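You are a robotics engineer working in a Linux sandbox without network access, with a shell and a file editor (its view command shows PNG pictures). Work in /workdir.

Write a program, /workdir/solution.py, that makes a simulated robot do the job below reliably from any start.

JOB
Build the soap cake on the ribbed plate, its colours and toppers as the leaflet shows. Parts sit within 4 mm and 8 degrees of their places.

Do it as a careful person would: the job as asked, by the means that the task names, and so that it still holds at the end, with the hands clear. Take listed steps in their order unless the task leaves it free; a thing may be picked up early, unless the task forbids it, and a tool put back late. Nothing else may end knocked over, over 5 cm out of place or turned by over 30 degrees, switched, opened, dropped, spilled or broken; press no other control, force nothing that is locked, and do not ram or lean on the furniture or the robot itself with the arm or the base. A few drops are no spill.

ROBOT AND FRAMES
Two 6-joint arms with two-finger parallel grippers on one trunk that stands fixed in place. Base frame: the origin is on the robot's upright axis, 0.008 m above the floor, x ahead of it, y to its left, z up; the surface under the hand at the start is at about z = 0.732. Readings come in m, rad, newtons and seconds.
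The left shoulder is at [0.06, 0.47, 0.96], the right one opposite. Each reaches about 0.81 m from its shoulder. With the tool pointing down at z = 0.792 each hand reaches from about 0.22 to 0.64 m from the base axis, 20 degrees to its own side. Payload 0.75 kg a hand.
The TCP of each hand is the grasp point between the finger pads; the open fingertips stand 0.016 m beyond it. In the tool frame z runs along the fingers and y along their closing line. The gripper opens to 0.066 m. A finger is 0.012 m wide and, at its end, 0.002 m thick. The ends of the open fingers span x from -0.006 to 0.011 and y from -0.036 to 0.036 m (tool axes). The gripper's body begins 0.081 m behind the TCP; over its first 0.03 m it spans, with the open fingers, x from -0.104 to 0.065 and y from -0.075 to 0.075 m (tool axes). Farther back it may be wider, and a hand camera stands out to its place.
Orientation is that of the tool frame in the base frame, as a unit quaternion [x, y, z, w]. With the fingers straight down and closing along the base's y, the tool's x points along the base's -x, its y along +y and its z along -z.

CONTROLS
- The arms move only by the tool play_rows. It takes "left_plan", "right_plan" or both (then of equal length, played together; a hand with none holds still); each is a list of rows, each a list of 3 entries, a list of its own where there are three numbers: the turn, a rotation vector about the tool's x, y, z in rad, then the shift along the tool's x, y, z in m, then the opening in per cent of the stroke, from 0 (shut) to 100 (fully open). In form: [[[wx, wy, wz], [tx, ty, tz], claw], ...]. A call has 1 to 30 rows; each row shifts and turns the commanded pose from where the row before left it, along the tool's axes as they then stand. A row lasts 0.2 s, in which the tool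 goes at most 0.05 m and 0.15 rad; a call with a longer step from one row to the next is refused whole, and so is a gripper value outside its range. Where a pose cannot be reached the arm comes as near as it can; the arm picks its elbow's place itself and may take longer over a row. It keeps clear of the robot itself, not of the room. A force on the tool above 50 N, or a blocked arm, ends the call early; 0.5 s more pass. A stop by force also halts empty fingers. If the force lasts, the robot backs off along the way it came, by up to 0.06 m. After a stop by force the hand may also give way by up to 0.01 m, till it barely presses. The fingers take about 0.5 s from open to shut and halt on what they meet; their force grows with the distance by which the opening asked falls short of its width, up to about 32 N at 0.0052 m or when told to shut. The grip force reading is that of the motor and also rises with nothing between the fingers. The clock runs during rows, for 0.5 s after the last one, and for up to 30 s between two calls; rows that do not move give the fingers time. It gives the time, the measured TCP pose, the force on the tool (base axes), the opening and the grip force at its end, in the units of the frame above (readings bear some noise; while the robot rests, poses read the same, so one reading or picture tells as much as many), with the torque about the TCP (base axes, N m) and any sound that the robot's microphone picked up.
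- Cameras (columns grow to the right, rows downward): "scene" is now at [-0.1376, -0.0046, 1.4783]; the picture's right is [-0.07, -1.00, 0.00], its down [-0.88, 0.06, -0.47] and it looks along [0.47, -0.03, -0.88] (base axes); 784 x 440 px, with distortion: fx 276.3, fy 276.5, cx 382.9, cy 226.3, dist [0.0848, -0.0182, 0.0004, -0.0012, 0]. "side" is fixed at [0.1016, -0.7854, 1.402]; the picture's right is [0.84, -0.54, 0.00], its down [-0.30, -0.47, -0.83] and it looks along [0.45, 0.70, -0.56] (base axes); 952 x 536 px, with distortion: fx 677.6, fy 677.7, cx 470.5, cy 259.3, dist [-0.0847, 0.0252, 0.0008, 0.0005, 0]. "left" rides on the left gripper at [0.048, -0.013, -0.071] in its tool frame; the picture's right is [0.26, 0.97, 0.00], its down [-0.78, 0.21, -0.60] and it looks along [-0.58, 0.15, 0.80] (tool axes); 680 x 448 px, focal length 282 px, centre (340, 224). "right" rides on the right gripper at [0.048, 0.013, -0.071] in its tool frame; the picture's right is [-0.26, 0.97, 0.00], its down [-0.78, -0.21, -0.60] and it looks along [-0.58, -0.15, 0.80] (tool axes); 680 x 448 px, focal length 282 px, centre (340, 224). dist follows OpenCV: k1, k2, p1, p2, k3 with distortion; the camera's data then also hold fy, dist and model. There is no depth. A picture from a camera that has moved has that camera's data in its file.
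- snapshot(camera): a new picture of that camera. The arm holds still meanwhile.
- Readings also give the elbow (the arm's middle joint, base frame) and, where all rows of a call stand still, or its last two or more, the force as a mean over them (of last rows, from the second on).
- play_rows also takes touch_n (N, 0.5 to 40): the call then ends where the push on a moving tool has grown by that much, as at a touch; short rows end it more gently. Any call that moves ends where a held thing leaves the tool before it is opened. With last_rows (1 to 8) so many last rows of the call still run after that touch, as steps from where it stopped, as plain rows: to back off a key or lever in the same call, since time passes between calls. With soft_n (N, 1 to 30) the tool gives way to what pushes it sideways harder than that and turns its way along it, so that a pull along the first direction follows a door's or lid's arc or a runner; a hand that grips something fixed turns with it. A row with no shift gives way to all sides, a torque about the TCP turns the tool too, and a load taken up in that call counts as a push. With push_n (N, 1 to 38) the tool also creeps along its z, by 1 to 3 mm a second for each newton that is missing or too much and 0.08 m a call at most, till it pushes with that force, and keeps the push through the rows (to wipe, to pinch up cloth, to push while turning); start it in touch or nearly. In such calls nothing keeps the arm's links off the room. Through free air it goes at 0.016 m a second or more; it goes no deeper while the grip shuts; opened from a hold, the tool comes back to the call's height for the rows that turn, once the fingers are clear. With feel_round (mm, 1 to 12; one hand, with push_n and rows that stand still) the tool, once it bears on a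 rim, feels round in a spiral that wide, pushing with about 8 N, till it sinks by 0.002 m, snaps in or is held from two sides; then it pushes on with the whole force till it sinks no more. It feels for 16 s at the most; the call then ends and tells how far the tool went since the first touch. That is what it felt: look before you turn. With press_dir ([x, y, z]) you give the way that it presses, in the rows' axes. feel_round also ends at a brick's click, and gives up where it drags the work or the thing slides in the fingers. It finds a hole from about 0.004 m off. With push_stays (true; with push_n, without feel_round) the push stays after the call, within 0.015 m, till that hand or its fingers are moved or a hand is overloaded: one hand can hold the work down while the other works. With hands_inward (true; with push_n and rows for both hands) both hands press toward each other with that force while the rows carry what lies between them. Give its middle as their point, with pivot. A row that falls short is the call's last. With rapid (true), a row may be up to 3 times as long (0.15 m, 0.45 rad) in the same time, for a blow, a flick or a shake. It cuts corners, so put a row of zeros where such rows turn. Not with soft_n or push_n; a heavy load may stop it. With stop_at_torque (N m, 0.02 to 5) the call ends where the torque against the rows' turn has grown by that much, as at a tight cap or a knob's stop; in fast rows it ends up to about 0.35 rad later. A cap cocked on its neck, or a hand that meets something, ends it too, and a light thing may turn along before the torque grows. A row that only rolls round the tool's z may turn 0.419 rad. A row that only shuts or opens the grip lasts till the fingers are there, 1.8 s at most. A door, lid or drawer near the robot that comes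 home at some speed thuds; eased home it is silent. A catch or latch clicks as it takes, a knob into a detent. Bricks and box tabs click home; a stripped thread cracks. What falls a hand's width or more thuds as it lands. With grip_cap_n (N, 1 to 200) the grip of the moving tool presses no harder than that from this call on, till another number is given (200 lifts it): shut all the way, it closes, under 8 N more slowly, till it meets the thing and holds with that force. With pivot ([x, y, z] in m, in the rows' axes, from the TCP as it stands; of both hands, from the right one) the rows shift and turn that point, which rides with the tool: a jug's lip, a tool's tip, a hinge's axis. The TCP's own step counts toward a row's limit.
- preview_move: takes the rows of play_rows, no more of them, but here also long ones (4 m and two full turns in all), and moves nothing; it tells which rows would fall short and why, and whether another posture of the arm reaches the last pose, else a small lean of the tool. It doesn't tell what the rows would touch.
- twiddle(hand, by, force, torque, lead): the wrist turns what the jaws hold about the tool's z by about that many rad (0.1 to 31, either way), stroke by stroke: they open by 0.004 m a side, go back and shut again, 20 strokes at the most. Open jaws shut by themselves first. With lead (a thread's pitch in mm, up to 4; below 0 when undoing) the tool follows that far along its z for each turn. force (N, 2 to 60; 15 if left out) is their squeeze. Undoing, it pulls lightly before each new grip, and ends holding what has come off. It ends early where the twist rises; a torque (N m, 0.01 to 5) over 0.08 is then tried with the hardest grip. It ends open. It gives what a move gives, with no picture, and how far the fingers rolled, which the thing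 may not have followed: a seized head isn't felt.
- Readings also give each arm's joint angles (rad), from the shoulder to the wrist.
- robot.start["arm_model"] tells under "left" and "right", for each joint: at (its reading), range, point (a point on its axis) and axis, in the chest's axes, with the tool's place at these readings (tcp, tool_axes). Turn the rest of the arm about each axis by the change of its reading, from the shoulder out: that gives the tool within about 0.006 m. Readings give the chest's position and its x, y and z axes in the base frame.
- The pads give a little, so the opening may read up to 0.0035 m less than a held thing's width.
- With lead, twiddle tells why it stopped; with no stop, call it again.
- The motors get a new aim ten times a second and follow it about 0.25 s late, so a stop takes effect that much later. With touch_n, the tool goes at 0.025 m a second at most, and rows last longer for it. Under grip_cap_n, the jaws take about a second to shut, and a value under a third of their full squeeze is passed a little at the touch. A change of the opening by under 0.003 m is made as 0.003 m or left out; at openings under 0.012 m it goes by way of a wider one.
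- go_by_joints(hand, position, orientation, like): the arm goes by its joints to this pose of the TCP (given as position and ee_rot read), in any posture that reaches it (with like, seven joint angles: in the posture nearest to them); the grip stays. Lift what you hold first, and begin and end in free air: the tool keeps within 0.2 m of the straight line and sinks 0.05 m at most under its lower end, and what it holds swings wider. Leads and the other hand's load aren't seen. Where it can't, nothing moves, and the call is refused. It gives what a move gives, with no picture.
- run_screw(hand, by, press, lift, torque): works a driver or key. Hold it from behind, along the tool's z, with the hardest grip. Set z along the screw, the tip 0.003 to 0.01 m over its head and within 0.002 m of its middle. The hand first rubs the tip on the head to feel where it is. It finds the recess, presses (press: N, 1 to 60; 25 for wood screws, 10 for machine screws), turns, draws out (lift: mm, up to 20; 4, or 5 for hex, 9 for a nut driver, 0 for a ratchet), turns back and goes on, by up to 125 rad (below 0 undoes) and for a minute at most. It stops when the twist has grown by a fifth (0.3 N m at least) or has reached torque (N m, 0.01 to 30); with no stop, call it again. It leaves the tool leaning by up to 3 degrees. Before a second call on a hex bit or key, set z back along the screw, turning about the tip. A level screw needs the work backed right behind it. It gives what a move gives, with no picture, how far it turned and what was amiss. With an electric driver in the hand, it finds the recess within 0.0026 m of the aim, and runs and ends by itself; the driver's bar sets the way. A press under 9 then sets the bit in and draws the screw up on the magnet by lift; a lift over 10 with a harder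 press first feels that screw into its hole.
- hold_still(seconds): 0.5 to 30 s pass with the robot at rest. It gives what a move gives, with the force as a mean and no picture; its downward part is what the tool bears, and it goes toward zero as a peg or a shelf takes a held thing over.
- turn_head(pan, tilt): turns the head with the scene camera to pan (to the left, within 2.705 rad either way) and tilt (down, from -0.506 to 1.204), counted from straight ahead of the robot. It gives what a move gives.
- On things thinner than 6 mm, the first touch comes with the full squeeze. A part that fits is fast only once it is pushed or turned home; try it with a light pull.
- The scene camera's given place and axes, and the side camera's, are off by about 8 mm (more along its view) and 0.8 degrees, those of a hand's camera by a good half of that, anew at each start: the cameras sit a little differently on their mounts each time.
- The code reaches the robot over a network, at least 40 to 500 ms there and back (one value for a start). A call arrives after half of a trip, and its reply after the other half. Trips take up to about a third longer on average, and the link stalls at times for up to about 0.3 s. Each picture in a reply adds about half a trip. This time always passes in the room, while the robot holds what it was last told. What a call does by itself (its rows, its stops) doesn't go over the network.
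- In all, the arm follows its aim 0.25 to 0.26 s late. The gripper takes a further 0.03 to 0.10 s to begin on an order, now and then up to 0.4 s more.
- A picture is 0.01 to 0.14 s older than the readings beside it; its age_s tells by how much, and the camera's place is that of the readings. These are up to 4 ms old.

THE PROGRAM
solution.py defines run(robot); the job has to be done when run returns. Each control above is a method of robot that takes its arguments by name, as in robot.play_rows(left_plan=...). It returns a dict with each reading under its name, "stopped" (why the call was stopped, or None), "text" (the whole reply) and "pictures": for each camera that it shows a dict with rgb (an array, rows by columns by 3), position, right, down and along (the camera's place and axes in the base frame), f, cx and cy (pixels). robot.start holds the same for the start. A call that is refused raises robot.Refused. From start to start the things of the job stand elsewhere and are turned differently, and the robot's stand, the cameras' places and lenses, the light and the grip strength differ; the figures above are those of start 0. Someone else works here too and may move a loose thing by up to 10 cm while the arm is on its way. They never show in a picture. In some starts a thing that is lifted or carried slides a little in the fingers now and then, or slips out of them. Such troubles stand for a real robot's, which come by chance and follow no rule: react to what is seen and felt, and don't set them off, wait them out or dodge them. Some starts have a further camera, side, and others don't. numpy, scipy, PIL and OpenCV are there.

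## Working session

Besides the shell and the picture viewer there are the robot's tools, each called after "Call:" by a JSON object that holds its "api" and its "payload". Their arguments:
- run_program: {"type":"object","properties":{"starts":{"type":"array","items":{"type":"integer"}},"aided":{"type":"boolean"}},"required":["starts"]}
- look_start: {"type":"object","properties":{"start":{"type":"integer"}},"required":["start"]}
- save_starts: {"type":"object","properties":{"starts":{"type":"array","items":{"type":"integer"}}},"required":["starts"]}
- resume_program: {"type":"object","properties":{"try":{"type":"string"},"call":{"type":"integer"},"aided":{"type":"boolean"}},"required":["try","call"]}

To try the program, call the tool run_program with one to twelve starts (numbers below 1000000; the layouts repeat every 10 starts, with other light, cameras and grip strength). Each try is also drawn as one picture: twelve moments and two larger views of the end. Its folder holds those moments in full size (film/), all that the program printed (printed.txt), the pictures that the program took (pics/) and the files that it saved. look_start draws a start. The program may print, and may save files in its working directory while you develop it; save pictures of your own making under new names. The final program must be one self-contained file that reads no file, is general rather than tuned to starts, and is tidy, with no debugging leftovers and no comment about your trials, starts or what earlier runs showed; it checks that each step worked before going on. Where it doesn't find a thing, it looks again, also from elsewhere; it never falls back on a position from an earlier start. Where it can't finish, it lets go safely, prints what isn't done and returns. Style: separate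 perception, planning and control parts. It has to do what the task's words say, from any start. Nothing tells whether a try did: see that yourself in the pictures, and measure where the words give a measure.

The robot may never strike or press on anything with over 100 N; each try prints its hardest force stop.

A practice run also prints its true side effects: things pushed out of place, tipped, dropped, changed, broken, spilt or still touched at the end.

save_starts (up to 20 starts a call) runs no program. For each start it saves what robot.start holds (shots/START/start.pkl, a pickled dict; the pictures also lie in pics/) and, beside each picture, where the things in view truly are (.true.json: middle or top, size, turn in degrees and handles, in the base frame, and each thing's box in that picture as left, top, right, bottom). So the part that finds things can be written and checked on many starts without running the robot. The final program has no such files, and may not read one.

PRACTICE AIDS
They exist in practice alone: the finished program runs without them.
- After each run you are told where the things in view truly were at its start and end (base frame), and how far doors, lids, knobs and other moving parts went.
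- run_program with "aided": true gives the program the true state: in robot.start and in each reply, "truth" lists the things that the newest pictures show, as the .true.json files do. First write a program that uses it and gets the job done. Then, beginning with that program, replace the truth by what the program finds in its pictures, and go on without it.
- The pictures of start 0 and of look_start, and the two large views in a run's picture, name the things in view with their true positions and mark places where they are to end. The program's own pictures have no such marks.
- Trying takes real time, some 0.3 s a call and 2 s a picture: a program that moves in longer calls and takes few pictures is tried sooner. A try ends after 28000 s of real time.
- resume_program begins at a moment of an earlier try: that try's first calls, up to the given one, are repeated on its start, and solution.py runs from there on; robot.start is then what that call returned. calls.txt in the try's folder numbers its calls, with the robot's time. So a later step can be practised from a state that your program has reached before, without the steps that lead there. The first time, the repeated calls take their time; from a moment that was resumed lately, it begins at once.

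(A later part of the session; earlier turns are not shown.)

```bash
cd /workdir && cat src/50_planning.py
```

```text
# =============================================================================
# Planning: places, grasps and clearances
# =============================================================================

RELAY_COST = 6.0        # of setting a part down on the way and taking it anew


def socket_depth(place, world):
    """How far a part goes down from where it could first catch on an edge."""
    depths = {"wedge": PLATE["rim"] - PLATE["floor"], "core": WEDGE["height"]}
    return depths.get(place.name, PEG["height"]) * world.scale * MM


@cache
def hand_points():
    """Points on the shut hand, the way each moves as it opens, and the room each should have."""
    def grid(*spans):
        return np.array(list(product(*(np.linspace(*span) for span in spans)))) * MM

    blade, root = finger_solids(0)[:2]
    up = np.r_[np.linspace(0, 0.45, 10), 0.6, 0.8][:, None, None]
    finger = np.vstack([*(blade.corners[:4] * (1 - up) + blade.corners[4:] * up), root.corners,
                        grid((-10, 10, 2), (40, 40, 1), (-40, -40, 1))])
    body = np.vstack([grid((40, 68, 3), (-28, 28, 4), (-90, -60, 2)),         # camera
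                      grid((-25, 25, 3), (-75, 75, 7), (-68, -68, 1)),        # rail
                      grid((-110, -45, 4), (-25, 25, 3), (-76, -76, 1)),      # bracket
                      grid((-110, -110, 1), (-25, 25, 2), (-135, -105, 2)),
                      *(ring(6) * 0.045 + z * Z for z in (-0.14, -0.2))])     # wrist
    points = np.vstack([finger, finger * [1, -1, 1], body])
    opens = np.outer(np.repeat([0.5, -0.5, 0], [len(finger), len(finger), len(body)]), Y)
    return points, opens, np.interp(PAD[2] - points[:, 2], [0.015, 0.075], [0.5 * MM, 6 * MM])


def gaps(points, things, level):
    """Distance of points from the table and from things, as far as that is small."""
    flat = points.reshape(-1, 3)
    gap = np.minimum(flat[:, 2] - level, 0.03)
    for thing in [*things, PLATFORM]:
        corners = thing.corners
        near = np.flatnonzero(flat[:, 2] < corners[:, 2].max() + 0.03)
        near = near[((flat[near] > corners.min(0) - 0.03) & (flat[near] < corners.max(0) + 0.03)).all(1)]
        gap[near] = np.minimum(gap[near], thing.distance(flat[near]))
    return gap.reshape(points.shape[:-1])


def spare_room(tools, openings, things, level, load=()):
    """For each tool pose, the hand's least distance from anything, beyond what it needs."""
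    points, opens, needed = hand_points()
    points = points + opens * np.reshape(openings, (-1, 1, 1))
    turned, places = np.swapaxes(tools[:, :3, :3], 1, 2), tools[:, None, :3, 3]
    room = (gaps(points @ turned + places, things, level) - needed).min(1)
    return np.minimum(room, gaps(load @ turned + places, things, level).min(1)) if len(load) else room


def room_over_table(tools, openings, level):
    points, opens, needed = hand_points()
    heights = tools[:, 2, :3] @ points.T + np.outer(tools[:, 2, 1] * openings, opens[:, 1])
    return (heights - needed).min(1) + tools[:, 2, 3] - level


def tightness(room):
    """The cost of having little room to spare."""
    return np.where(room < -2 * MM, np.inf, 2 * (1 - room / (5 * MM)).clip(0) ** 2 + 8 * (room < 0))


def posture_cost(q):
    """How awkward postures are; infinite for those that the arm cannot take."""
    shoulder, elbow, forearm, wrist, roll = np.moveaxis(q[..., 1:], -1, 0)
    cost = ((0.6 - elbow).clip(0) / 0.2) ** 2 + ((0.55 - wrist).clip(0) / 0.2) ** 2
    cost += 0.15 * forearm ** 2 + 0.05 * roll ** 2 + ((wrist - 1.7).clip(0) / 0.3) ** 2
    folded = (wrist > 1.55) & (np.abs(roll) > 2.2)
    cost += ((shoulder - 1.13).clip(0) / 0.04) ** 2
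    margin = np.array([0.06, 0, 0.06, 0.06, 0.04, 0.06])
    within = ((q > JOINT_MIN + margin) & (q < JOINT_MAX - margin)).all(-1)
    return np.where(within & ~folded, cost, np.inf)


@dataclass(eq=False)
class Grasp:
    pose: np.ndarray        # of the tool, in the part's frame
    width: float
    family: tuple           # grasps of one family differ only by their lean
    lean: int               # degrees from the part's axis; positive puts the camera low
    skew: int               # degrees by which the part tips as the closing fingers square it
    cost: float


def make_grasp(family, tip, bearing, width, lean, cost, skew=0, beyond=0):
    pose = about(tip, turn(2, bearing) @ turn(0, skew * DEG)) @ tool_pose(tip, 0, lean * DEG)
    return Grasp(pose @ shift(beyond * Z), width, (family, bearing), lean, skew, cost)


def topper_grasps(shape, size):
    """Across the widest part of the head; at the end of the arm's reach, just short of that."""
    radius, height = max(HEADS[shape.name])
    tip, radius = (19 if shape.name == "berry" else height) * size * Z, radius * size
    for lean in (*range(-130, 131, 10), 45):
        yield make_grasp("full", tip, 0, 2 * radius, lean, 0, beyond=3 * MM)
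    for lean, short in product((45, 48, 51, 54, 56), (0.1, 0.25)):
        yield make_grasp(f"{short} short", tip, 0, 2 * radius * (1 - short ** 2 / 3), lean, 5 + 40 * short,
                         beyond=-short * radius)


def core_grasps(shape, size):
    for lean in range(-170, 181, 10):
        tip = shape.centre + (shape.height / 2 - 9 * MM) * np.cos(lean * DEG) * Z
        yield make_grasp("full", tip, 0, 2 * CORE["radius"] * size, lean, lean_cost(lean))


def wedge_grasps(shape, size):
    """Between two points of the wedge's plan: end to end is best, the others give a longer reach."""
    inner, outer = (np.array([WEDGE["inner"], WEDGE["outer"]]) - WEDGE["hole_at"])[:, None] * size * X
    chords = [("full", inner, outer, 0)]
    for face in shape.undersides[2:4]:
        far = shape.corners[np.argmin(shape.corners @ face)] * [1, 1, 0]
        chords.append(("side", far, far + face * np.ptp(shape.corners @ face), 1.5))
    for (name, one, other, cost), way, lean in product(chords, (1, -1), range(-170, 181, 10)):
        bearing, width = heading(other - one) + way * np.pi / 2, length(other - one)
        heights = {name: shape.height / 2 + 7 * size * np.cos(lean * DEG)}
        if abs(lean) <= 50:
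            heights[f"high {name}"] = shape.height - 9 * MM
        for family, height in heights.items():
            for skew in range(-15, 16, 5) if family == "full" and abs(lean) <= 30 else (0,):
                yield make_grasp(family, (one + other) / 2 + height * Z, bearing, width, lean,
                                 cost + lean_cost(lean) + (skew / 5) ** 2 + (family != name), skew)


def lean_cost(lean):
    return (np.sin((lean - 10) * DEG) / 0.6) ** 2


def grasps_of(shape, scale):
    maker = {"wedge": wedge_grasps, "core": core_grasps}.get(shape.name, topper_grasps)
    return list(maker(shape, scale * MM))


def squared(grasps):
    """For each grasp, the number of the one without skew that it becomes."""
    numbers = {(grasp.family, grasp.lean): n for n, grasp in enumerate(grasps) if not grasp.skew}
    return np.array([numbers[grasp.family, grasp.lean] if grasp.skew else n
                     for n, grasp in enumerate(grasps)])


def nearest_grasp(grasps, shape, in_hand):
    """Which of the grasps is most like the way a part sits in the hand."""
    axes = slice(0, 3) if shape.period else slice(2, 3)
    unlike = [np.linalg.norm(grasp.pose[axes, :3] - in_hand[:3, axes].T)
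              + 10 * length(inv(grasp.pose)[:3, 3] - in_hand[:3, 3]) for grasp in grasps]
    return squared(grasps)[np.argmin(unlike)]


def holding(shape, pose, in_hand, like):
    """The tool pose, as much like another as it can be, that holds a shape in a pose."""
    return least_move(shape, like @ in_hand, pose) @ like


def opening_for(width, taking):
    return np.minimum(width + (18 if taking else 8) * MM, STROKE)


# =============================================================================
# Planning: which hand takes a part how, and where it sets it down
# =============================================================================

@dataclass
class Stand:
    """A hand at a part, to take it or to set it down."""
    side: str
    grasp: Grasp
    tool: np.ndarray
    q: np.ndarray
    cost: float


class Stands:
    """All the ways in which either hand can hold a part that is in one of some poses."""

    def __init__(self, models, shape, grasps, poses, level, taking):
        spins = turn(2, np.arange(0, 1 if shape.period else 360, 15) * DEG)
        holds = spins[:, None] @ np.array([grasp.pose for grasp in grasps])
        slopes = np.einsum("pi,sgij->psgj", poses[:, 2, :3], holds[..., :3, 1:3])
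        pose, spin, grasp = np.nonzero((slopes[..., 1] < -0.55) & (np.abs(slopes[..., 0]) < 0.4))
        tools = poses[pose] @ holds[spin, grasp]
        q = np.array([model.postures(tools) for model in models])
        cost = posture_cost(q) + np.array([each.cost for each in grasps])[grasp] / 2
        cost += (0.8 + tools[:, 2, 2]).clip(0) * 8 + 10 * tools[:, 2, 1] ** 2
        self.arm, kept = np.nonzero(np.isfinite(cost))
        self.pose, self.grasp, self.tool = pose[kept], grasp[kept], tools[kept]
        self.q, self.effort = q[self.arm, kept], cost[self.arm, kept]
        self.hold = self.arm * len(grasps) + squared(grasps)[self.grasp]
        self.opening = opening_for(np.array([each.width for each in grasps]), taking)[self.grasp]
        self.cost = self.effort + tightness(room_over_table(self.tool, self.opening, level))
        self.unchecked = np.isfinite(self.cost)

    def check(self, chosen, things, level):
        """Count in the things round the chosen ones; tells whether that was still to do."""
        chosen = np.flatnonzero(chosen & self.unchecked)
        room = spare_room(self.tool[chosen], self.opening[chosen], things, level)
        self.cost[chosen] = self.effort[chosen] + tightness(room)
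        self.unchecked[chosen] = False
        return len(chosen) > 0


def least(count, index, values):
    result = np.full(count, np.inf)
    np.minimum.at(result, index, values)
    return result


class Transfer:
    """The cheapest chain of grasps that brings a part to its seat, by way of the table if need be.

    With no seat, the part is only to be put aside on a roomy spot.
    """

    def __init__(self, models, world, thing, seat, shunned):
        self.models, self.world, self.thing, self.shunned = models, world, thing, shunned
        self.others, self.aside = world.others(thing), seat is None
        self.grasps = grasps_of(thing.shape, world.scale)
        self.holds = len(models) * len(self.grasps)
        self.leans = np.array([grasp.lean for grasp in self.grasps])
        self.goal = self.stands(np.zeros((0, 4, 4)) if self.aside else seat[None], taking=False)
        self.goal.check(True, self.others, world.level)
        if thing.shape.name in HEADS:       # the camera has to look in under the head at the peg
            self.goal.cost += (30 - self.leans[self.goal.grasp]).clip(0, 45) * 0.2
        self.tipping = self.misfits({10: 2, 20: 3, 30: 5} if thing.shape.name in HEADS else {10: 2.5, 20: 5})
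        self.finish = least(self.holds, self.goal.hold, self.goal.cost)

    def misfits(self, costs):
        """Cost of holding a part one way and letting it go as if held so many degrees otherwise."""
        families = [grasp.family for grasp in self.grasps]
        family = np.array([families.index(each) for each in families])
        apart = np.abs(wrap(self.leans - self.leans[:, None], 360))
        table = np.select([apart == angle for angle in (0, *costs)], [0, *costs.values()], np.inf)
        alike = np.kron(np.eye(len(self.models)), family == family[:, None]) > 0
        return np.where(alike, np.tile(table, (len(self.models),) * 2), np.inf)

    def stands(self, poses, taking):
        stands = Stands(self.models, self.thing.shape, self.grasps, poses, self.world.level, taking)
        for side, q in self.shunned:
            same_arm = stands.arm == [model.side for model in self.models].index(side)
            stands.cost += 3 * same_arm * (np.abs(stands.q - q).max(1, initial=0) < 0.15)
        return stands

    @cached_property
    def relay_poses(self):
        """Ways to lie on free spots of the table, and what speaks against each."""
        world, shape = self.world, self.thing.shape
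        spots = world.table_spots(0.02)
        reach = np.array([length((spots - model.shoulder)[:, :2]) for model in self.models])
        room = np.min([other.distance(spots + 8 * MM * Z) for other in [*self.others, PLATFORM]], 0)
        cost = ((shape.radius + (0.1 if self.aside else 0.04) - room).clip(0) / 0.025) ** 2
        cost += 2 * length(spots - self.thing.centre) + 2 * length(spots - world.plate.centre)
        cost[(room < 0.9 * shape.radius + 0.006) | (reach.min(0) > 0.66)] = np.inf
        rank = cost + 8 * (reach.max(0) - 0.6).clip(0, 0.15)
        rests = np.concatenate(shape.rests(16))
        tilts = tilt_of(rests) / DEG
        unsteady = {"swirl": np.where(tilts < 90, 12, 4), "rose": 4, "berry": np.where(tilts < 90, 4, 8)}
        poses, costs = [np.zeros((0, 4, 4))], [[]]
        while len(poses) <= 14 and np.isfinite(rank.min()):
            best = rank.argmin()
            poses.append(shift(spots[best]) @ rests)
            costs.append(cost[best] + unsteady.get(shape.name, 1) * (tilts > 1))
            rank[length(spots - spots[best]) < 0.07] = np.inf
        return np.concatenate(poses), np.concatenate(costs)

    @cached_property
    def relay(self):
        return self.stands(self.relay_poses[0], taking=True)

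    def chain(self, first):
        """The best hold to begin with, given what each costs; its total; the first relay stand."""
        direct = first + self.finish
        if direct.min() <= first.min() + RELAY_COST + 2:
            return direct.argmin(), direct.min(), None
        relay, spot_costs = self.relay, self.relay_poses[1]
        while True:
            holding, layers = self.finish, []
            for _ in range(3):
                lying = least(len(spot_costs), relay.pose, relay.cost + holding[relay.hold])
                if self.aside:
                    lying[:] = 0
                putting = relay.cost + (lying + spot_costs)[relay.pose] + RELAY_COST
                layers.append((holding, putting))
                holding = np.minimum(holding, (least(self.holds, relay.hold, putting)
                                               + self.tipping).min(1))
            total, start = (first + holding).min(), (first + holding).argmin()
            hold, stops = start, []
            for fewer, putting in reversed(layers):
                if holding[hold] < fewer[hold]:
                    stops.append((putting + self.tipping[hold, relay.hold]).argmin())
                    there = relay.pose == relay.pose[stops[-1]]
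                    hold = relay.hold[there][(relay.cost + fewer[relay.hold])[there].argmin()]
                holding = fewer
            if not relay.check(np.isin(relay.pose, relay.pose[stops]), self.others, self.world.level):
                return start, total, stops[0] if stops else None

    def stand(self, stands, index, hold, cost):
        return Stand(self.models[stands.arm[index]].side, self.grasps[hold % len(self.grasps)],
                     stands.tool[index], stands.q[index], cost)

    def ways_to_take(self, thing):
        start = self.stands(thing.pose[None], taking=True)
        start.check(True, self.world.others(thing), self.world.level)
        return start, least(self.holds, start.hold, start.cost)

    def take(self):
        """How to take the part from where it lies; None if no chain leads on from there."""
        start, costs = self.ways_to_take(self.thing)
        hold, total, _ = self.chain(costs)
        if np.isinf(total):
            return None
        return self.stand(start, np.where(start.hold == hold, start.cost, np.inf).argmin(), hold, total)

    def put(self, side, in_hand):
        """Where to take the held part next, and whether that is its seat."""
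        first = np.full(self.holds, np.inf)
        arm = [model.side for model in self.models].index(side)
        first[arm * len(self.grasps) + nearest_grasp(self.grasps, self.thing.shape, in_hand)] = 0
        hold, total, stop = self.chain(first)
        if np.isinf(total):
            return None, False
        if stop is not None:
            return self.stand(self.relay, stop, hold, total), False
        index = np.where(self.goal.hold == hold, self.goal.cost, np.inf).argmin()
        return self.stand(self.goal, index, hold, total), True


def taking_cost(models, world, part):
    grasps = grasps_of(part.shape, world.scale)
    stands = Stands(models, part.shape, grasps, part.pose[None], world.level, taking=True)
    stands.check(stands.cost < 15, [thing for thing in world.things if thing.kind != part.kind
                                    or thing in world.cake], world.level)
    return stands.cost.min(initial=30)


def stages(world, steps):
    """The table as it is, and as it will be after each of the steps that are still to do."""
    yield world
    for step in steps:
        added = {place: Thing(world.shapes[place.name], place.colour, world.seat(place))
                 for place in step if place not in world.built}
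        if added:
            world = copy(world)
            world.built = {**world.built, **added}
            world.loose = [thing for thing in world.loose if thing.kind != step[0].kind]
            yield world


def parts_to_rescue(models, world, steps):
    """The parts for later steps that the growing cake may cut off, and that are best fetched now."""
    tables = list(stages(world, steps))
    for part in tables[1].loose:
        turn_over = next((n for n, table in enumerate(tables) if part not in table.loose), 0)
        away = min((part.centre - model.shoulder for model in models), key=length) * [1, 1, 0]
        if turn_over and length(away) > 0.64:
            unsure = part.seen_from > 0.3
            probe = replace(part, pose=shift(unit(away) * (0.015 if unsure else 0.003)) @ part.pose)
            last = taking_cost(models, tables[turn_over], probe)
            if last > 9:
                now, *later = (taking_cost(models, table, probe) for table in tables[:turn_over])
                if unsure or now < min(last - 5, *later) + 0.5:
                    yield part


def release_pose(place, world):
    """Where a part is let go: toppers drop the last bit, so the fingers stay off the cake."""
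    return world.seat(place) @ shift((3 * MM if place.name in HEADS else 0) * Z)


def pair_up(models, world, parts, places):
    """Parts with places, in the pairing that needs the fewest relays, the hardest place first."""
    parts = list(filter(world.on_cake, parts)) or parts
    transfers = [Transfer(models, world, parts[0], release_pose(place, world), []) for place in places]
    takes = [transfers[0].ways_to_take(part)[1] for part in parts]
    costs = np.array([[min((take + transfer.finish).min(), 3 * RELAY_COST)
                       for transfer in transfers] for take in takes])
    pairs = sorted(zip(*linear_sum_assignment(costs)), key=lambda pair: -transfers[pair[1]].finish.min())
    return [(parts[i], places[j]) for i, j in pairs]


# =============================================================================
# Planning: making room
# =============================================================================

SHOVE = 0.022           # how far one stroke of the fingertips moves a thing


def parts_in_the_way(models, world, part, place):
    """The loose parts without which a part could be brought to its place."""
    bare = copy(world)
    bare.loose = [thing for thing in world.loose if thing is part or thing.shape.name in RACKS]
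    transfer = Transfer(models, bare, part, release_pose(place, world), [])
    take = transfer.take()
    if take is None:
        return []
    tools = np.array([take.tool, transfer.goal.tool[transfer.goal.cost.argmin()]])
    openings = [opening_for(take.grasp.width, taking) for taking in (True, False)]
    return [thing for thing in world.loose
            if thing not in bare.loose and spare_room(tools, openings, [thing], 0).min() < 0]


def strokes_on_part(world, part):
    """Start, end and cost of fingertip strokes that push a part to where it has more room."""
    others, (low, high) = [*world.others(part), PLATFORM], np.percentile(part.corners[:, 2], [0, 100])
    for way in ring(16):
        swept = part.corners + np.outer([0.4, 0.8, 1.2], SHOVE * way)[:, None] + 2 * MM * Z
        if gaps(swept, others, world.level).min() > -2 * MM:
            goal = part.centre + SHOVE * way
            cost = 100 * length(goal - 0.4 * X) - 300 * min(0.07, *(other.distance(goal) for other in others))
            back = (part.centre + way * ((part.corners - part.centre) @ way).min()) * [1, 1, 0]
            for height, run_up in product(((low + high) / 2, high - 5 * MM), (0, 0.008, 0.016, 0.026)):
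                yield back + height * Z - run_up * way, back + height * Z + SHOVE * way, cost + 40 * height


def strokes_on_plate(models, world, place):
    """The same for strokes that draw the plate by its rim, so that a place comes nearer."""
    for slot in set(range(8)) - {filled.slot for filled in world.built}:
        way = world.plate.pose[:3, :3] @ ring(8)[slot]
        rim = world.plate.pose[:3, 3] + (PLATE["rim_in"] * way + (PLATE["floor"] + 2) * Z) * world.scale * MM
        reach = min(length(world.seat(place)[:3, 3] + SHOVE * way - model.shoulder) for model in models)
        yield rim - 0.012 * way, rim + (SHOVE - 0.005) * way, 300 * reach


def best_shove(models, world, moved, strokes):
    """The arm, its posture and the tool's first and last pose for the best of some strokes."""
    best, best_cost = None, np.inf
    ends, costs = np.swapaxes([stroke[:2] for stroke in strokes], 0, 1), [stroke[2] for stroke in strokes]
    staying = [thing for thing in world.things if thing not in moved]
    for model, aside, lean, roll in product(models, (0, -40, 40), (0, 20, 40, 50), (0, -90, 90)):
        bearing = heading(moved[0].centre - model.shoulder) + aside * DEG
        tools = tool_pose(ends, bearing, lean * DEG, roll * DEG)
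        q = model.postures(tools)
        room = np.minimum(spare_room(tools[0], 0, world.things, world.level),
                          spare_room(tools[1], 0, staying, world.level))
        cost = costs + posture_cost(q).max(0) + np.where(room < -MM, np.inf, (1 - room / 0.003).clip(0))
        if cost.min() < best_cost:
            best, best_cost = (model.side, q[0, cost.argmin()], *tools[:, cost.argmin()]), cost.min()
    return best


# =============================================================================
# Planning: viewpoints and routes
# =============================================================================

def backed(tool, distance):
    """A tool pose drawn back and up, so that its camera still sees where it was."""
    return shift(distance * unit(Z - tool[:3, 2])) @ tool


def lookout(model, world, stand, part, opening):
    """A posture drawn back from a grasp, with room for the hand and a full view of the part."""
    def worth(q):
        camera = Camera(model.camera(q))
        room = spare_room(model.tool(q)[None], opening, world.things, world.level)[0]
        return min(room, 0.015) / 0.01 + camera.frames(camera.project(part.corners), 25).mean()

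    tools = [shift(up * MM * Z) @ stand.tool @ shift((aside * X - back * Z) * MM)
             for aside in (0, 20, 40) for up, back in ((5, 70), (20, 60), (40, 40), (70, 20))]
    return max((model.solve(tool, stand.q) for tool in tools), key=worth)


def viewpoints(model, world, targets, distances, rng, leans=(0, 45)):
    """Safe postures, chosen by chance, from which the hand's camera looks at one of the targets."""
    count = 1500
    tools = tool_pose(PAD, rng.uniform(-np.pi, np.pi, count), rng.uniform(*leans, count) * DEG,
                      rng.normal(0, 1.2, count))
    rays = unit(np.outer(rng.uniform(-0.35, -0.2, count), X) + 0.15 * model.outward * Y + Z)
    aims = tools @ shift(model.mount[:3, 3] + rays * rng.uniform(*distances, (count, 1)))
    tools = shift(rng.choice(targets, count) - aims[:, :3, 3]) @ tools
    q = model.postures(tools)
    easy = np.flatnonzero(posture_cost(q) < 1)[:300]
    return q[easy[spare_room(tools[easy], STROKE, world.things, world.level + 0.075) > 0.02]]


def varied_viewpoints(model, world, count, rng):
    """Postures that look at the plate and differ as much as they can, in a short tour."""
    q = viewpoints(model, world, [world.plate.centre], (0.21, 0.36), rng)
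    chosen = [q[0]] if len(q) else []
    while 0 < len(chosen) < count:
        apart = length((q[:, None] - chosen) * [4, 3, 3, 1.5, 2, 1]).min(1)
        chosen.append(q[apart.argmax()])
    return sorted(chosen, key=lambda posture: posture[5] + posture[3])


def best_viewpoint(models, world, points, within, rng, weights=1.0, leans=(0, 45), earlier=None):
    """The arm and posture that see the most of some points from near, and across an earlier view."""
    best, best_worth = None, 0
    for model in models:
        for q in viewpoints(model, world, points, (0.6 * within, 0.9 * within), rng, leans)[:40]:
            camera = Camera(model.camera(q), fingers=Thing(OPEN_FINGERS, "white", model.tool(q)))
            seen = length(points - camera.eye) < within
            seen[seen] = camera.shows(points[seen], world.things, -MM)
            anew = length(np.cross(unit(points - camera.eye), unit(points - earlier.eye))) if earlier else 1
            worth = (weights * seen * anew).sum() * (1 - 0.1 * posture_cost(q))
            if worth > best_worth:
                best, best_worth = (model.side, q), worth
    return best


def route(model, start, goal, opening, things, level, load=()):
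    """Postures from one to another, arching up and drawing in as far as is needed to stay clear."""
    share = np.linspace(0, 1, 25)[:, None]
    bump, tries = np.sin(np.pi * share) ** 0.7, []
    for lift, draw in ((0, 0), (0.05, 0), (0.12, 0), (0.22, 0), (0.15, 0.2), (0.25, 0.45), (0.4, 0.6)):
        path = start + (goal - start) * share + bump * [0, -lift - draw, 1.3 * draw, 0, 0, 0]
        tools = np.array([model.tool(q) for q in path])
        room = spare_room(tools, opening, things, level + 0.04, load)
        short = np.minimum(0.015, np.linspace(room[0], room[-1], len(room))) - room
        stride = np.clip(0.14 // (np.abs(np.diff(path, axis=0)).sum(1).mean() + 1e-6), 1, 4)
        tries.append((short.max(), path[int(stride)::int(stride)]))
        if short.max() < 2 * MM:
            break
    return min(tries, key=lambda pair: pair[0])[1]
```

```bash
cd /workdir && cat src/60_control.py src/70_scouting.py
```

```text
# =============================================================================
# Control: moving the arms and the head
# =============================================================================

class Lag:
    """Learns how far beyond its goal each joint has to be commanded.

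    That is the sum of a drifting offset, a share of the joint's load, and its friction.
    """
    NOISE = np.array([1.7, 3.5, 3, 3, 3, 3]) * 1e-3

    def __init__(self):
        self.terms = np.transpose([[0, -7, 0, 0, 0, 0], [0, -2, -2, 0, 0, 0],
                                   [1.5, 15, 5, 1, 1, 1]]) * 1e-3
        spread = np.transpose([[4, 6, 5, 4, 4, 4], [0, 1, 1.5, 0, 0, 0], [1, 4, 3, 1, 1, 1]]) * 1e-3
        self.doubt = spread[:, :, None] ** 2 * np.eye(3)

    def predict(self, torque, way):
        return self.terms[:, 0] + self.terms[:, 1] * torque + self.terms[:, 2] * way

    def learn(self, torque, way, lag, travelled):
        self.doubt[:, 0, 0] += 0.0007 ** 2 + 0.003 ** 2 * travelled
        causes = np.column_stack([np.ones(6), torque, way])
        spread = np.einsum("jab,jb->ja", self.doubt, causes)
        gain = spread * ((np.abs(way) == 1) / ((spread * causes).sum(1) + self.NOISE ** 2))[:, None]
        self.terms += gain * (lag - self.predict(torque, way)).clip(-0.02, 0.02)[:, None]
        self.doubt -= gain[:, :, None] * spread[:, None]


class Arm:
    """One arm. Its poses are true ones; it works out what the motors have to be told."""

    def __init__(self, robot, side):
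        self.robot, self.side = robot, side
        self.model, self.lag = ArmModel(side, robot.start), Lag()
        self.light = None                   # how its camera sees colours
        self.load = self.in_hand = None     # the held part, and its pose in the tool frame
        self.opening = STROKE
        self.read(robot.start)
        self.command, self.in_step, self.parked = self.q, False, False

    def read(self, reply):
        position, quaternion, joints, self.width = (
            reply[f"{self.side}_{name}"] for name in ("position", "ee_rot", "joint angles", "grip_width"))
        pose = shift(position)
        pose[:3, :3] = Rotation.from_quat(quaternion).as_matrix()
        self.update(self.model.sharpen(np.delete(joints, 2) * self.model.signs, pose, 2e-3, 3e-4))

    def update(self, q):
        self.q, self.tool = q, self.model.tool(q)
        if self.load:
            self.load.pose = self.tool @ self.in_hand

    def look(self):
        picture = self.robot.snapshot(camera=self.side)["pictures"][self.side]
        self.update(self.model.sharpen(self.q, camera_pose(picture) @ inv(self.model.mount), 3e-4, 1e-4))
        fingers = Thing(fingers_shape(self.width), "white", self.tool)
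        return View(picture, self.model.camera(self.q), self.light, fingers)

    def play(self, commands, **options):
        rows, claw = [], float(np.clip(100 * self.opening / STROKE, 0, 100))
        for command in np.clip(commands, JOINT_MIN, JOINT_MAX):
            stride = length((self.model.nominal(command) - self.model.nominal(self.command))[:3, 3])
            count = int(max(stride / 0.035, np.abs(command - self.command).sum() / 0.145)) + 2
            poses = np.array([self.model.nominal(q) for q in np.linspace(self.command, command, count)])
            steps = [untwist(step).tolist() for step in inv(poses[:-1]) @ poses[1:]]
            rows += [[step[:3], step[3:], claw] for step in steps]
            self.command = command
        rows += [[[0] * 3, [0] * 3, claw]] * 3      # time for the arm to come to rest
        self.parked = False
        for first in range(0, len(rows), 30):
            reply = self.robot.play_rows(**{f"{self.side}_plan": rows[first:first + 30]}, **options)
            self.read(reply)
            if reply["stopped"]:
                self.command = self.q + self.lag.predict(self.model.gravity(self.q), 0)
                self.in_step = False
                raise Trouble(f"the {self.side} arm was stopped: {reply['stopped']}")

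    def get_in_step(self):
        """Rows are relative, so the commanded pose has to be set anew once it is in doubt."""
        pose = self.model.nominal(self.command)
        with suppress(self.robot.Refused):
            reply = self.robot.go_by_joints(
                hand=self.side, position=pose[:3, 3].tolist(),
                orientation=Rotation.from_matrix(pose[:3, :3]).as_quat().tolist(),
                like=np.insert(self.command * self.model.signs, 2, 0).tolist())
            self.read(reply)
            self.in_step = not reply["stopped"]

    def follow(self, path, free=True):
        """Go through some postures; `free` tells that the hand touches nothing at the end."""
        start, way, commands = self.q, np.zeros(6), []
        for before, q in zip([start, *path], path):
            way, torque = np.clip(way + (q - before) / 0.001, -1, 1), self.model.gravity(q)
            commands.append(q + self.lag.predict(torque, way))
        self.play(commands)
        if free:
            self.lag.learn(torque, way, self.command - self.q, length(self.q - start))
            self.in_step &= np.abs(self.q - path[-1]).max() < 0.03

    def line_to(self, tool, point=PAD):
        """Postures that take a point of the tool along a straight line."""
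        spin = untwist(inv(self.tool) @ tool) * [1, 1, 1, 0, 0, 0]
        way = carry(tool, point) - carry(self.tool, point)
        path = [self.q]
        for share in np.linspace(0, 1, int(length(way) / (8 * MM) + length(spin) / 0.1) + 2)[1:]:
            pose = shift(share * way) @ self.tool @ about(point, twist(share * spin))
            path.append(self.model.solve(pose, path[-1], point))
        return path[1:]

    def glide(self, tool, point=PAD, free=True):
        self.follow(self.line_to(tool, point), free)

    def align(self, tool, point, tolerance, tries=5):
        """Glide, and correct till the point is in place; gives what it still misses by."""
        for _ in range(tries):
            self.glide(tool, point)
            miss = carry(self.tool, point) - carry(tool, point)
            if length(miss * [1, 1, 0.4]) < tolerance:
                break
        return miss

    def rise(self, height):
        self.glide(shift(height * Z) @ self.tool)

    def grip(self):
        """Shut the fingers gently, then firmly."""
        self.opening = 0
        for force in (6, 20):
            self.play([self.command], grip_cap_n=force)

    def release(self):
        self.load, self.opening = None, opening_for(self.width, taking=False)
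        self.play([self.command])


class Body:
    """Both arms and the head. One arm works at a time, and the other waits aside."""

    def __init__(self, robot, world):
        self.robot, self.world = robot, world
        self.arms = {side: Arm(robot, side) for side in ("left", "right")}
        self.models = [arm.model for arm in self.arms.values()]
        self.head_error = np.eye(4)

    def move(self, arm, q):
        load = carry(arm.in_hand, arm.load.shape.corners) if arm.load else ()
        arm.follow(route(arm.model, arm.q, q, max(arm.width, arm.opening),
                         self.world.others(arm.load), self.world.level, load))
        if not arm.in_step:
            arm.get_in_step()

    def park(self, but=None):
        for arm in self.arms.values():
            if arm is not but and not arm.parked:
                spot = [0.27, 0.62 * arm.model.outward, self.world.level + 0.18]
                self.move(arm, arm.model.postures(tool_pose(spot, 0, 0)))
                arm.parked = True

    def travel(self, arm, q):
        self.park(but=arm)
        self.move(arm, q)

    def look_from(self, side, q):
        self.travel(self.arms[side], q)
        return self.arms[side].look()

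    def overview(self, pan=0.0, tilt=0.85):
        """The head camera's view of the table, with both arms out of the way."""
        self.park()
        self.robot.turn_head(pan=pan, tilt=tilt)
        picture = self.robot.snapshot(camera="scene")["pictures"]["scene"]
        view = View(picture, camera_pose(picture) @ self.head_error)
        view.balance(measure_light([view], self.world.plate.centre, 0.26))
        return view


# =============================================================================
# Control: looking round
# =============================================================================

GAZES = [(0.0, 0.85), (0.15, 0.95), (-0.15, 0.75), (0.0, 1.05), (0.3, 0.8), (-0.3, 0.9)]


class Scout:
    """Moves the cameras to find out what the job needs to know."""

    def __init__(self, body):
        self.body, self.world = body, body.world
        self.rng = np.random.default_rng(0)

    def get_bearings(self):
        """Find plate and leaflet, calibrate the arms on the plate, and take stock of the table."""
        for gaze in GAZES:
            if self.find_landmarks(self.body.overview(*gaze)) and self.calibrate_cameras(gaze):
                return
        raise Trouble("the plate and the leaflet were not found")

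    def find_landmarks(self, view):
        world = self.world
        world.leaflet = find_leaflet(view, world.level)
        if not (world.leaflet and world.find_cake(view, height_doubt=25)):
            return False
        world.rescale(stand_on(world.plate, view.eye, world.level))
        return True

    def sight_plate_all_round(self, arm):
        plate, postures, views = self.world.plate, [], []
        for q in varied_viewpoints(arm.model, self.world, 10, self.rng):
            views.append(self.body.look_from(arm.side, q))
            postures.append(arm.q)
        arm.light = measure_light(views, plate.centre, 0.13)
        for q, view in zip(postures, views):
            view.balance(arm.light)
            yield sight_plate(arm.model, q, view, plate)

    def calibrate_cameras(self, gaze):
        """Tells whether it worked; it does not if the plate was moved meanwhile."""
        body, world = self.body, self.world
        rough, sightings = world.plate.pose, []
        for arm in body.arms.values():
            own = list(filter(None, self.sight_plate_all_round(arm)))
            if len(own) < 7:
                return False
            sightings += own
        view = body.overview(*gaze)
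        if not world.find_cake(view) or length((world.plate.pose - rough)[:2, 3]) > 5 * MM:
            return False
        pose = calibrate(body.models, sightings, rough)[0]
        sightings += filter(None, [sight_fingers(each.model, each.q, each.view) for each in sightings[::3]])
        pose, factor, misfits = calibrate(body.models, sightings, pose)
        error = aim_error(view, world.plate.pose[:3, 3], pose[:3, 3], factor)
        body.head_error, view.pose = body.head_error @ error, view.pose @ error
        world.rescale(factor)
        world.plate.pose, world.level = pose, pose[2, 3]
        world.leaflet, world.loose = find_leaflet(view, world.level), []
        world.table = view.on_level(table_outline(view), world.level)
        world.review(view)
        return world.leaflet and np.percentile(misfits, 75) < 6

    def read_leaflet(self):
        """The steps of the leaflet, each as the places that it fills; two readings must agree."""
        world, readings = self.world, []
        reader = LeafletReader(world.leaflet)
        for _ in range(30):
            with suppress(Trouble):
                view = self.look_at(reader.targets(), 0.42, leans=(15, 60))
                reader.read(view, world.others(world.leaflet))
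            if not reader.unread:
                steps, reader = reader.steps(), LeafletReader(world.leaflet)
                if steps and steps in readings:
                    return steps
                readings.append(steps)
        raise Trouble("the leaflet could not be read")

    def survey(self):
        """A new look at the whole table, after something was not as expected."""
        world, before = self.world, self.world.plate.pose
        for gaze in GAZES:
            view = self.body.overview(*gaze)
            if world.find_cake(view):
                change = untwist(inv(before) @ world.plate.pose)
                if length(change[3:5]) < 5 * MM and abs(change[2]) < 5 * DEG:
                    world.move_cake(before)     # the hands' cameras have measured it more finely
                world.review(view)
                return view
        raise Trouble("the plate is not to be seen")

    def look_at(self, points, within, **wishes):
        """A hand's picture that shows as many of some points as can be."""
        viewpoint = best_viewpoint(self.body.models, self.world, points, within, self.rng, **wishes)
        if not viewpoint:
            raise Trouble("no hand can look there")
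        return self.body.look_from(*viewpoint)

    def close_up(self, part, earlier=None):
        top = part.corners[part.corners[:, 2].argmax()] + 3 * MM * Z
        return self.look_at(top[None], 0.24, leans=(0, 60), earlier=earlier)

    def examine(self, part, views):
        """The part as the last of some views shows it; a toppled one gets a look from its side, too."""
        part = self.world.find_again(views, part)
        if part.toppled and len(views) == 1:
            with suppress(Trouble):
                views.append(self.close_up(part, earlier=views[0]))
                self.world.orient(views, part)
        return part

    def inspect(self):
        """Look at the unsure places till it is clear of each whether it is well filled."""
        world, verdicts = self.world, Counter()
        while world.unsure:
            places = sorted(world.unsure, key=lambda place: (place.name in HEADS, str(place)))
            tops = [carry(world.seat(place), np.array([0.02, 0, world.shapes[place.name].height + MM]))
                    for place in places]
            view = self.look_at(np.array(tops), 0.25)
            if not world.track_cake(view):
                raise Trouble("the cake is not where it was")
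            for place in filter(world.unsure.__contains__, places):
                verdicts[place, world.judge(view, place)] += 1
                if verdicts[place, None] > 6:
                    world.unsure.discard(place)
                if verdicts[place, False] > (2 if place in world.built else 0):
                    world.vacate(place)
                    world.review(view)

    def search(self, kind):
        """Look for a part with the head, then with the hands, first where the head cannot see."""
        world, overview = self.world, self.survey()
        spots = world.table_spots(0.025, inset=-0.06) + 0.015 * Z
        spots = spots[(PLATFORM.distance(spots) > 0.01) & (world.leaflet.distance(spots) > 0)]
        weights = np.where(overview.shows(spots, world.things, 12 * MM), 1.0, 3.0)
        for _ in range(16):
            if world.parts(kind):
                return
            view = self.look_at(spots, 0.33, weights=weights)
            world.review(view)
            weights[view.shows(spots, world.things, 0) & (length(spots - view.eye) < 0.33)] *= 0.1
        if not world.parts(kind):
            world.refuted.clear()
            raise Trouble("no {} {} is to be found".format(*kind))
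```

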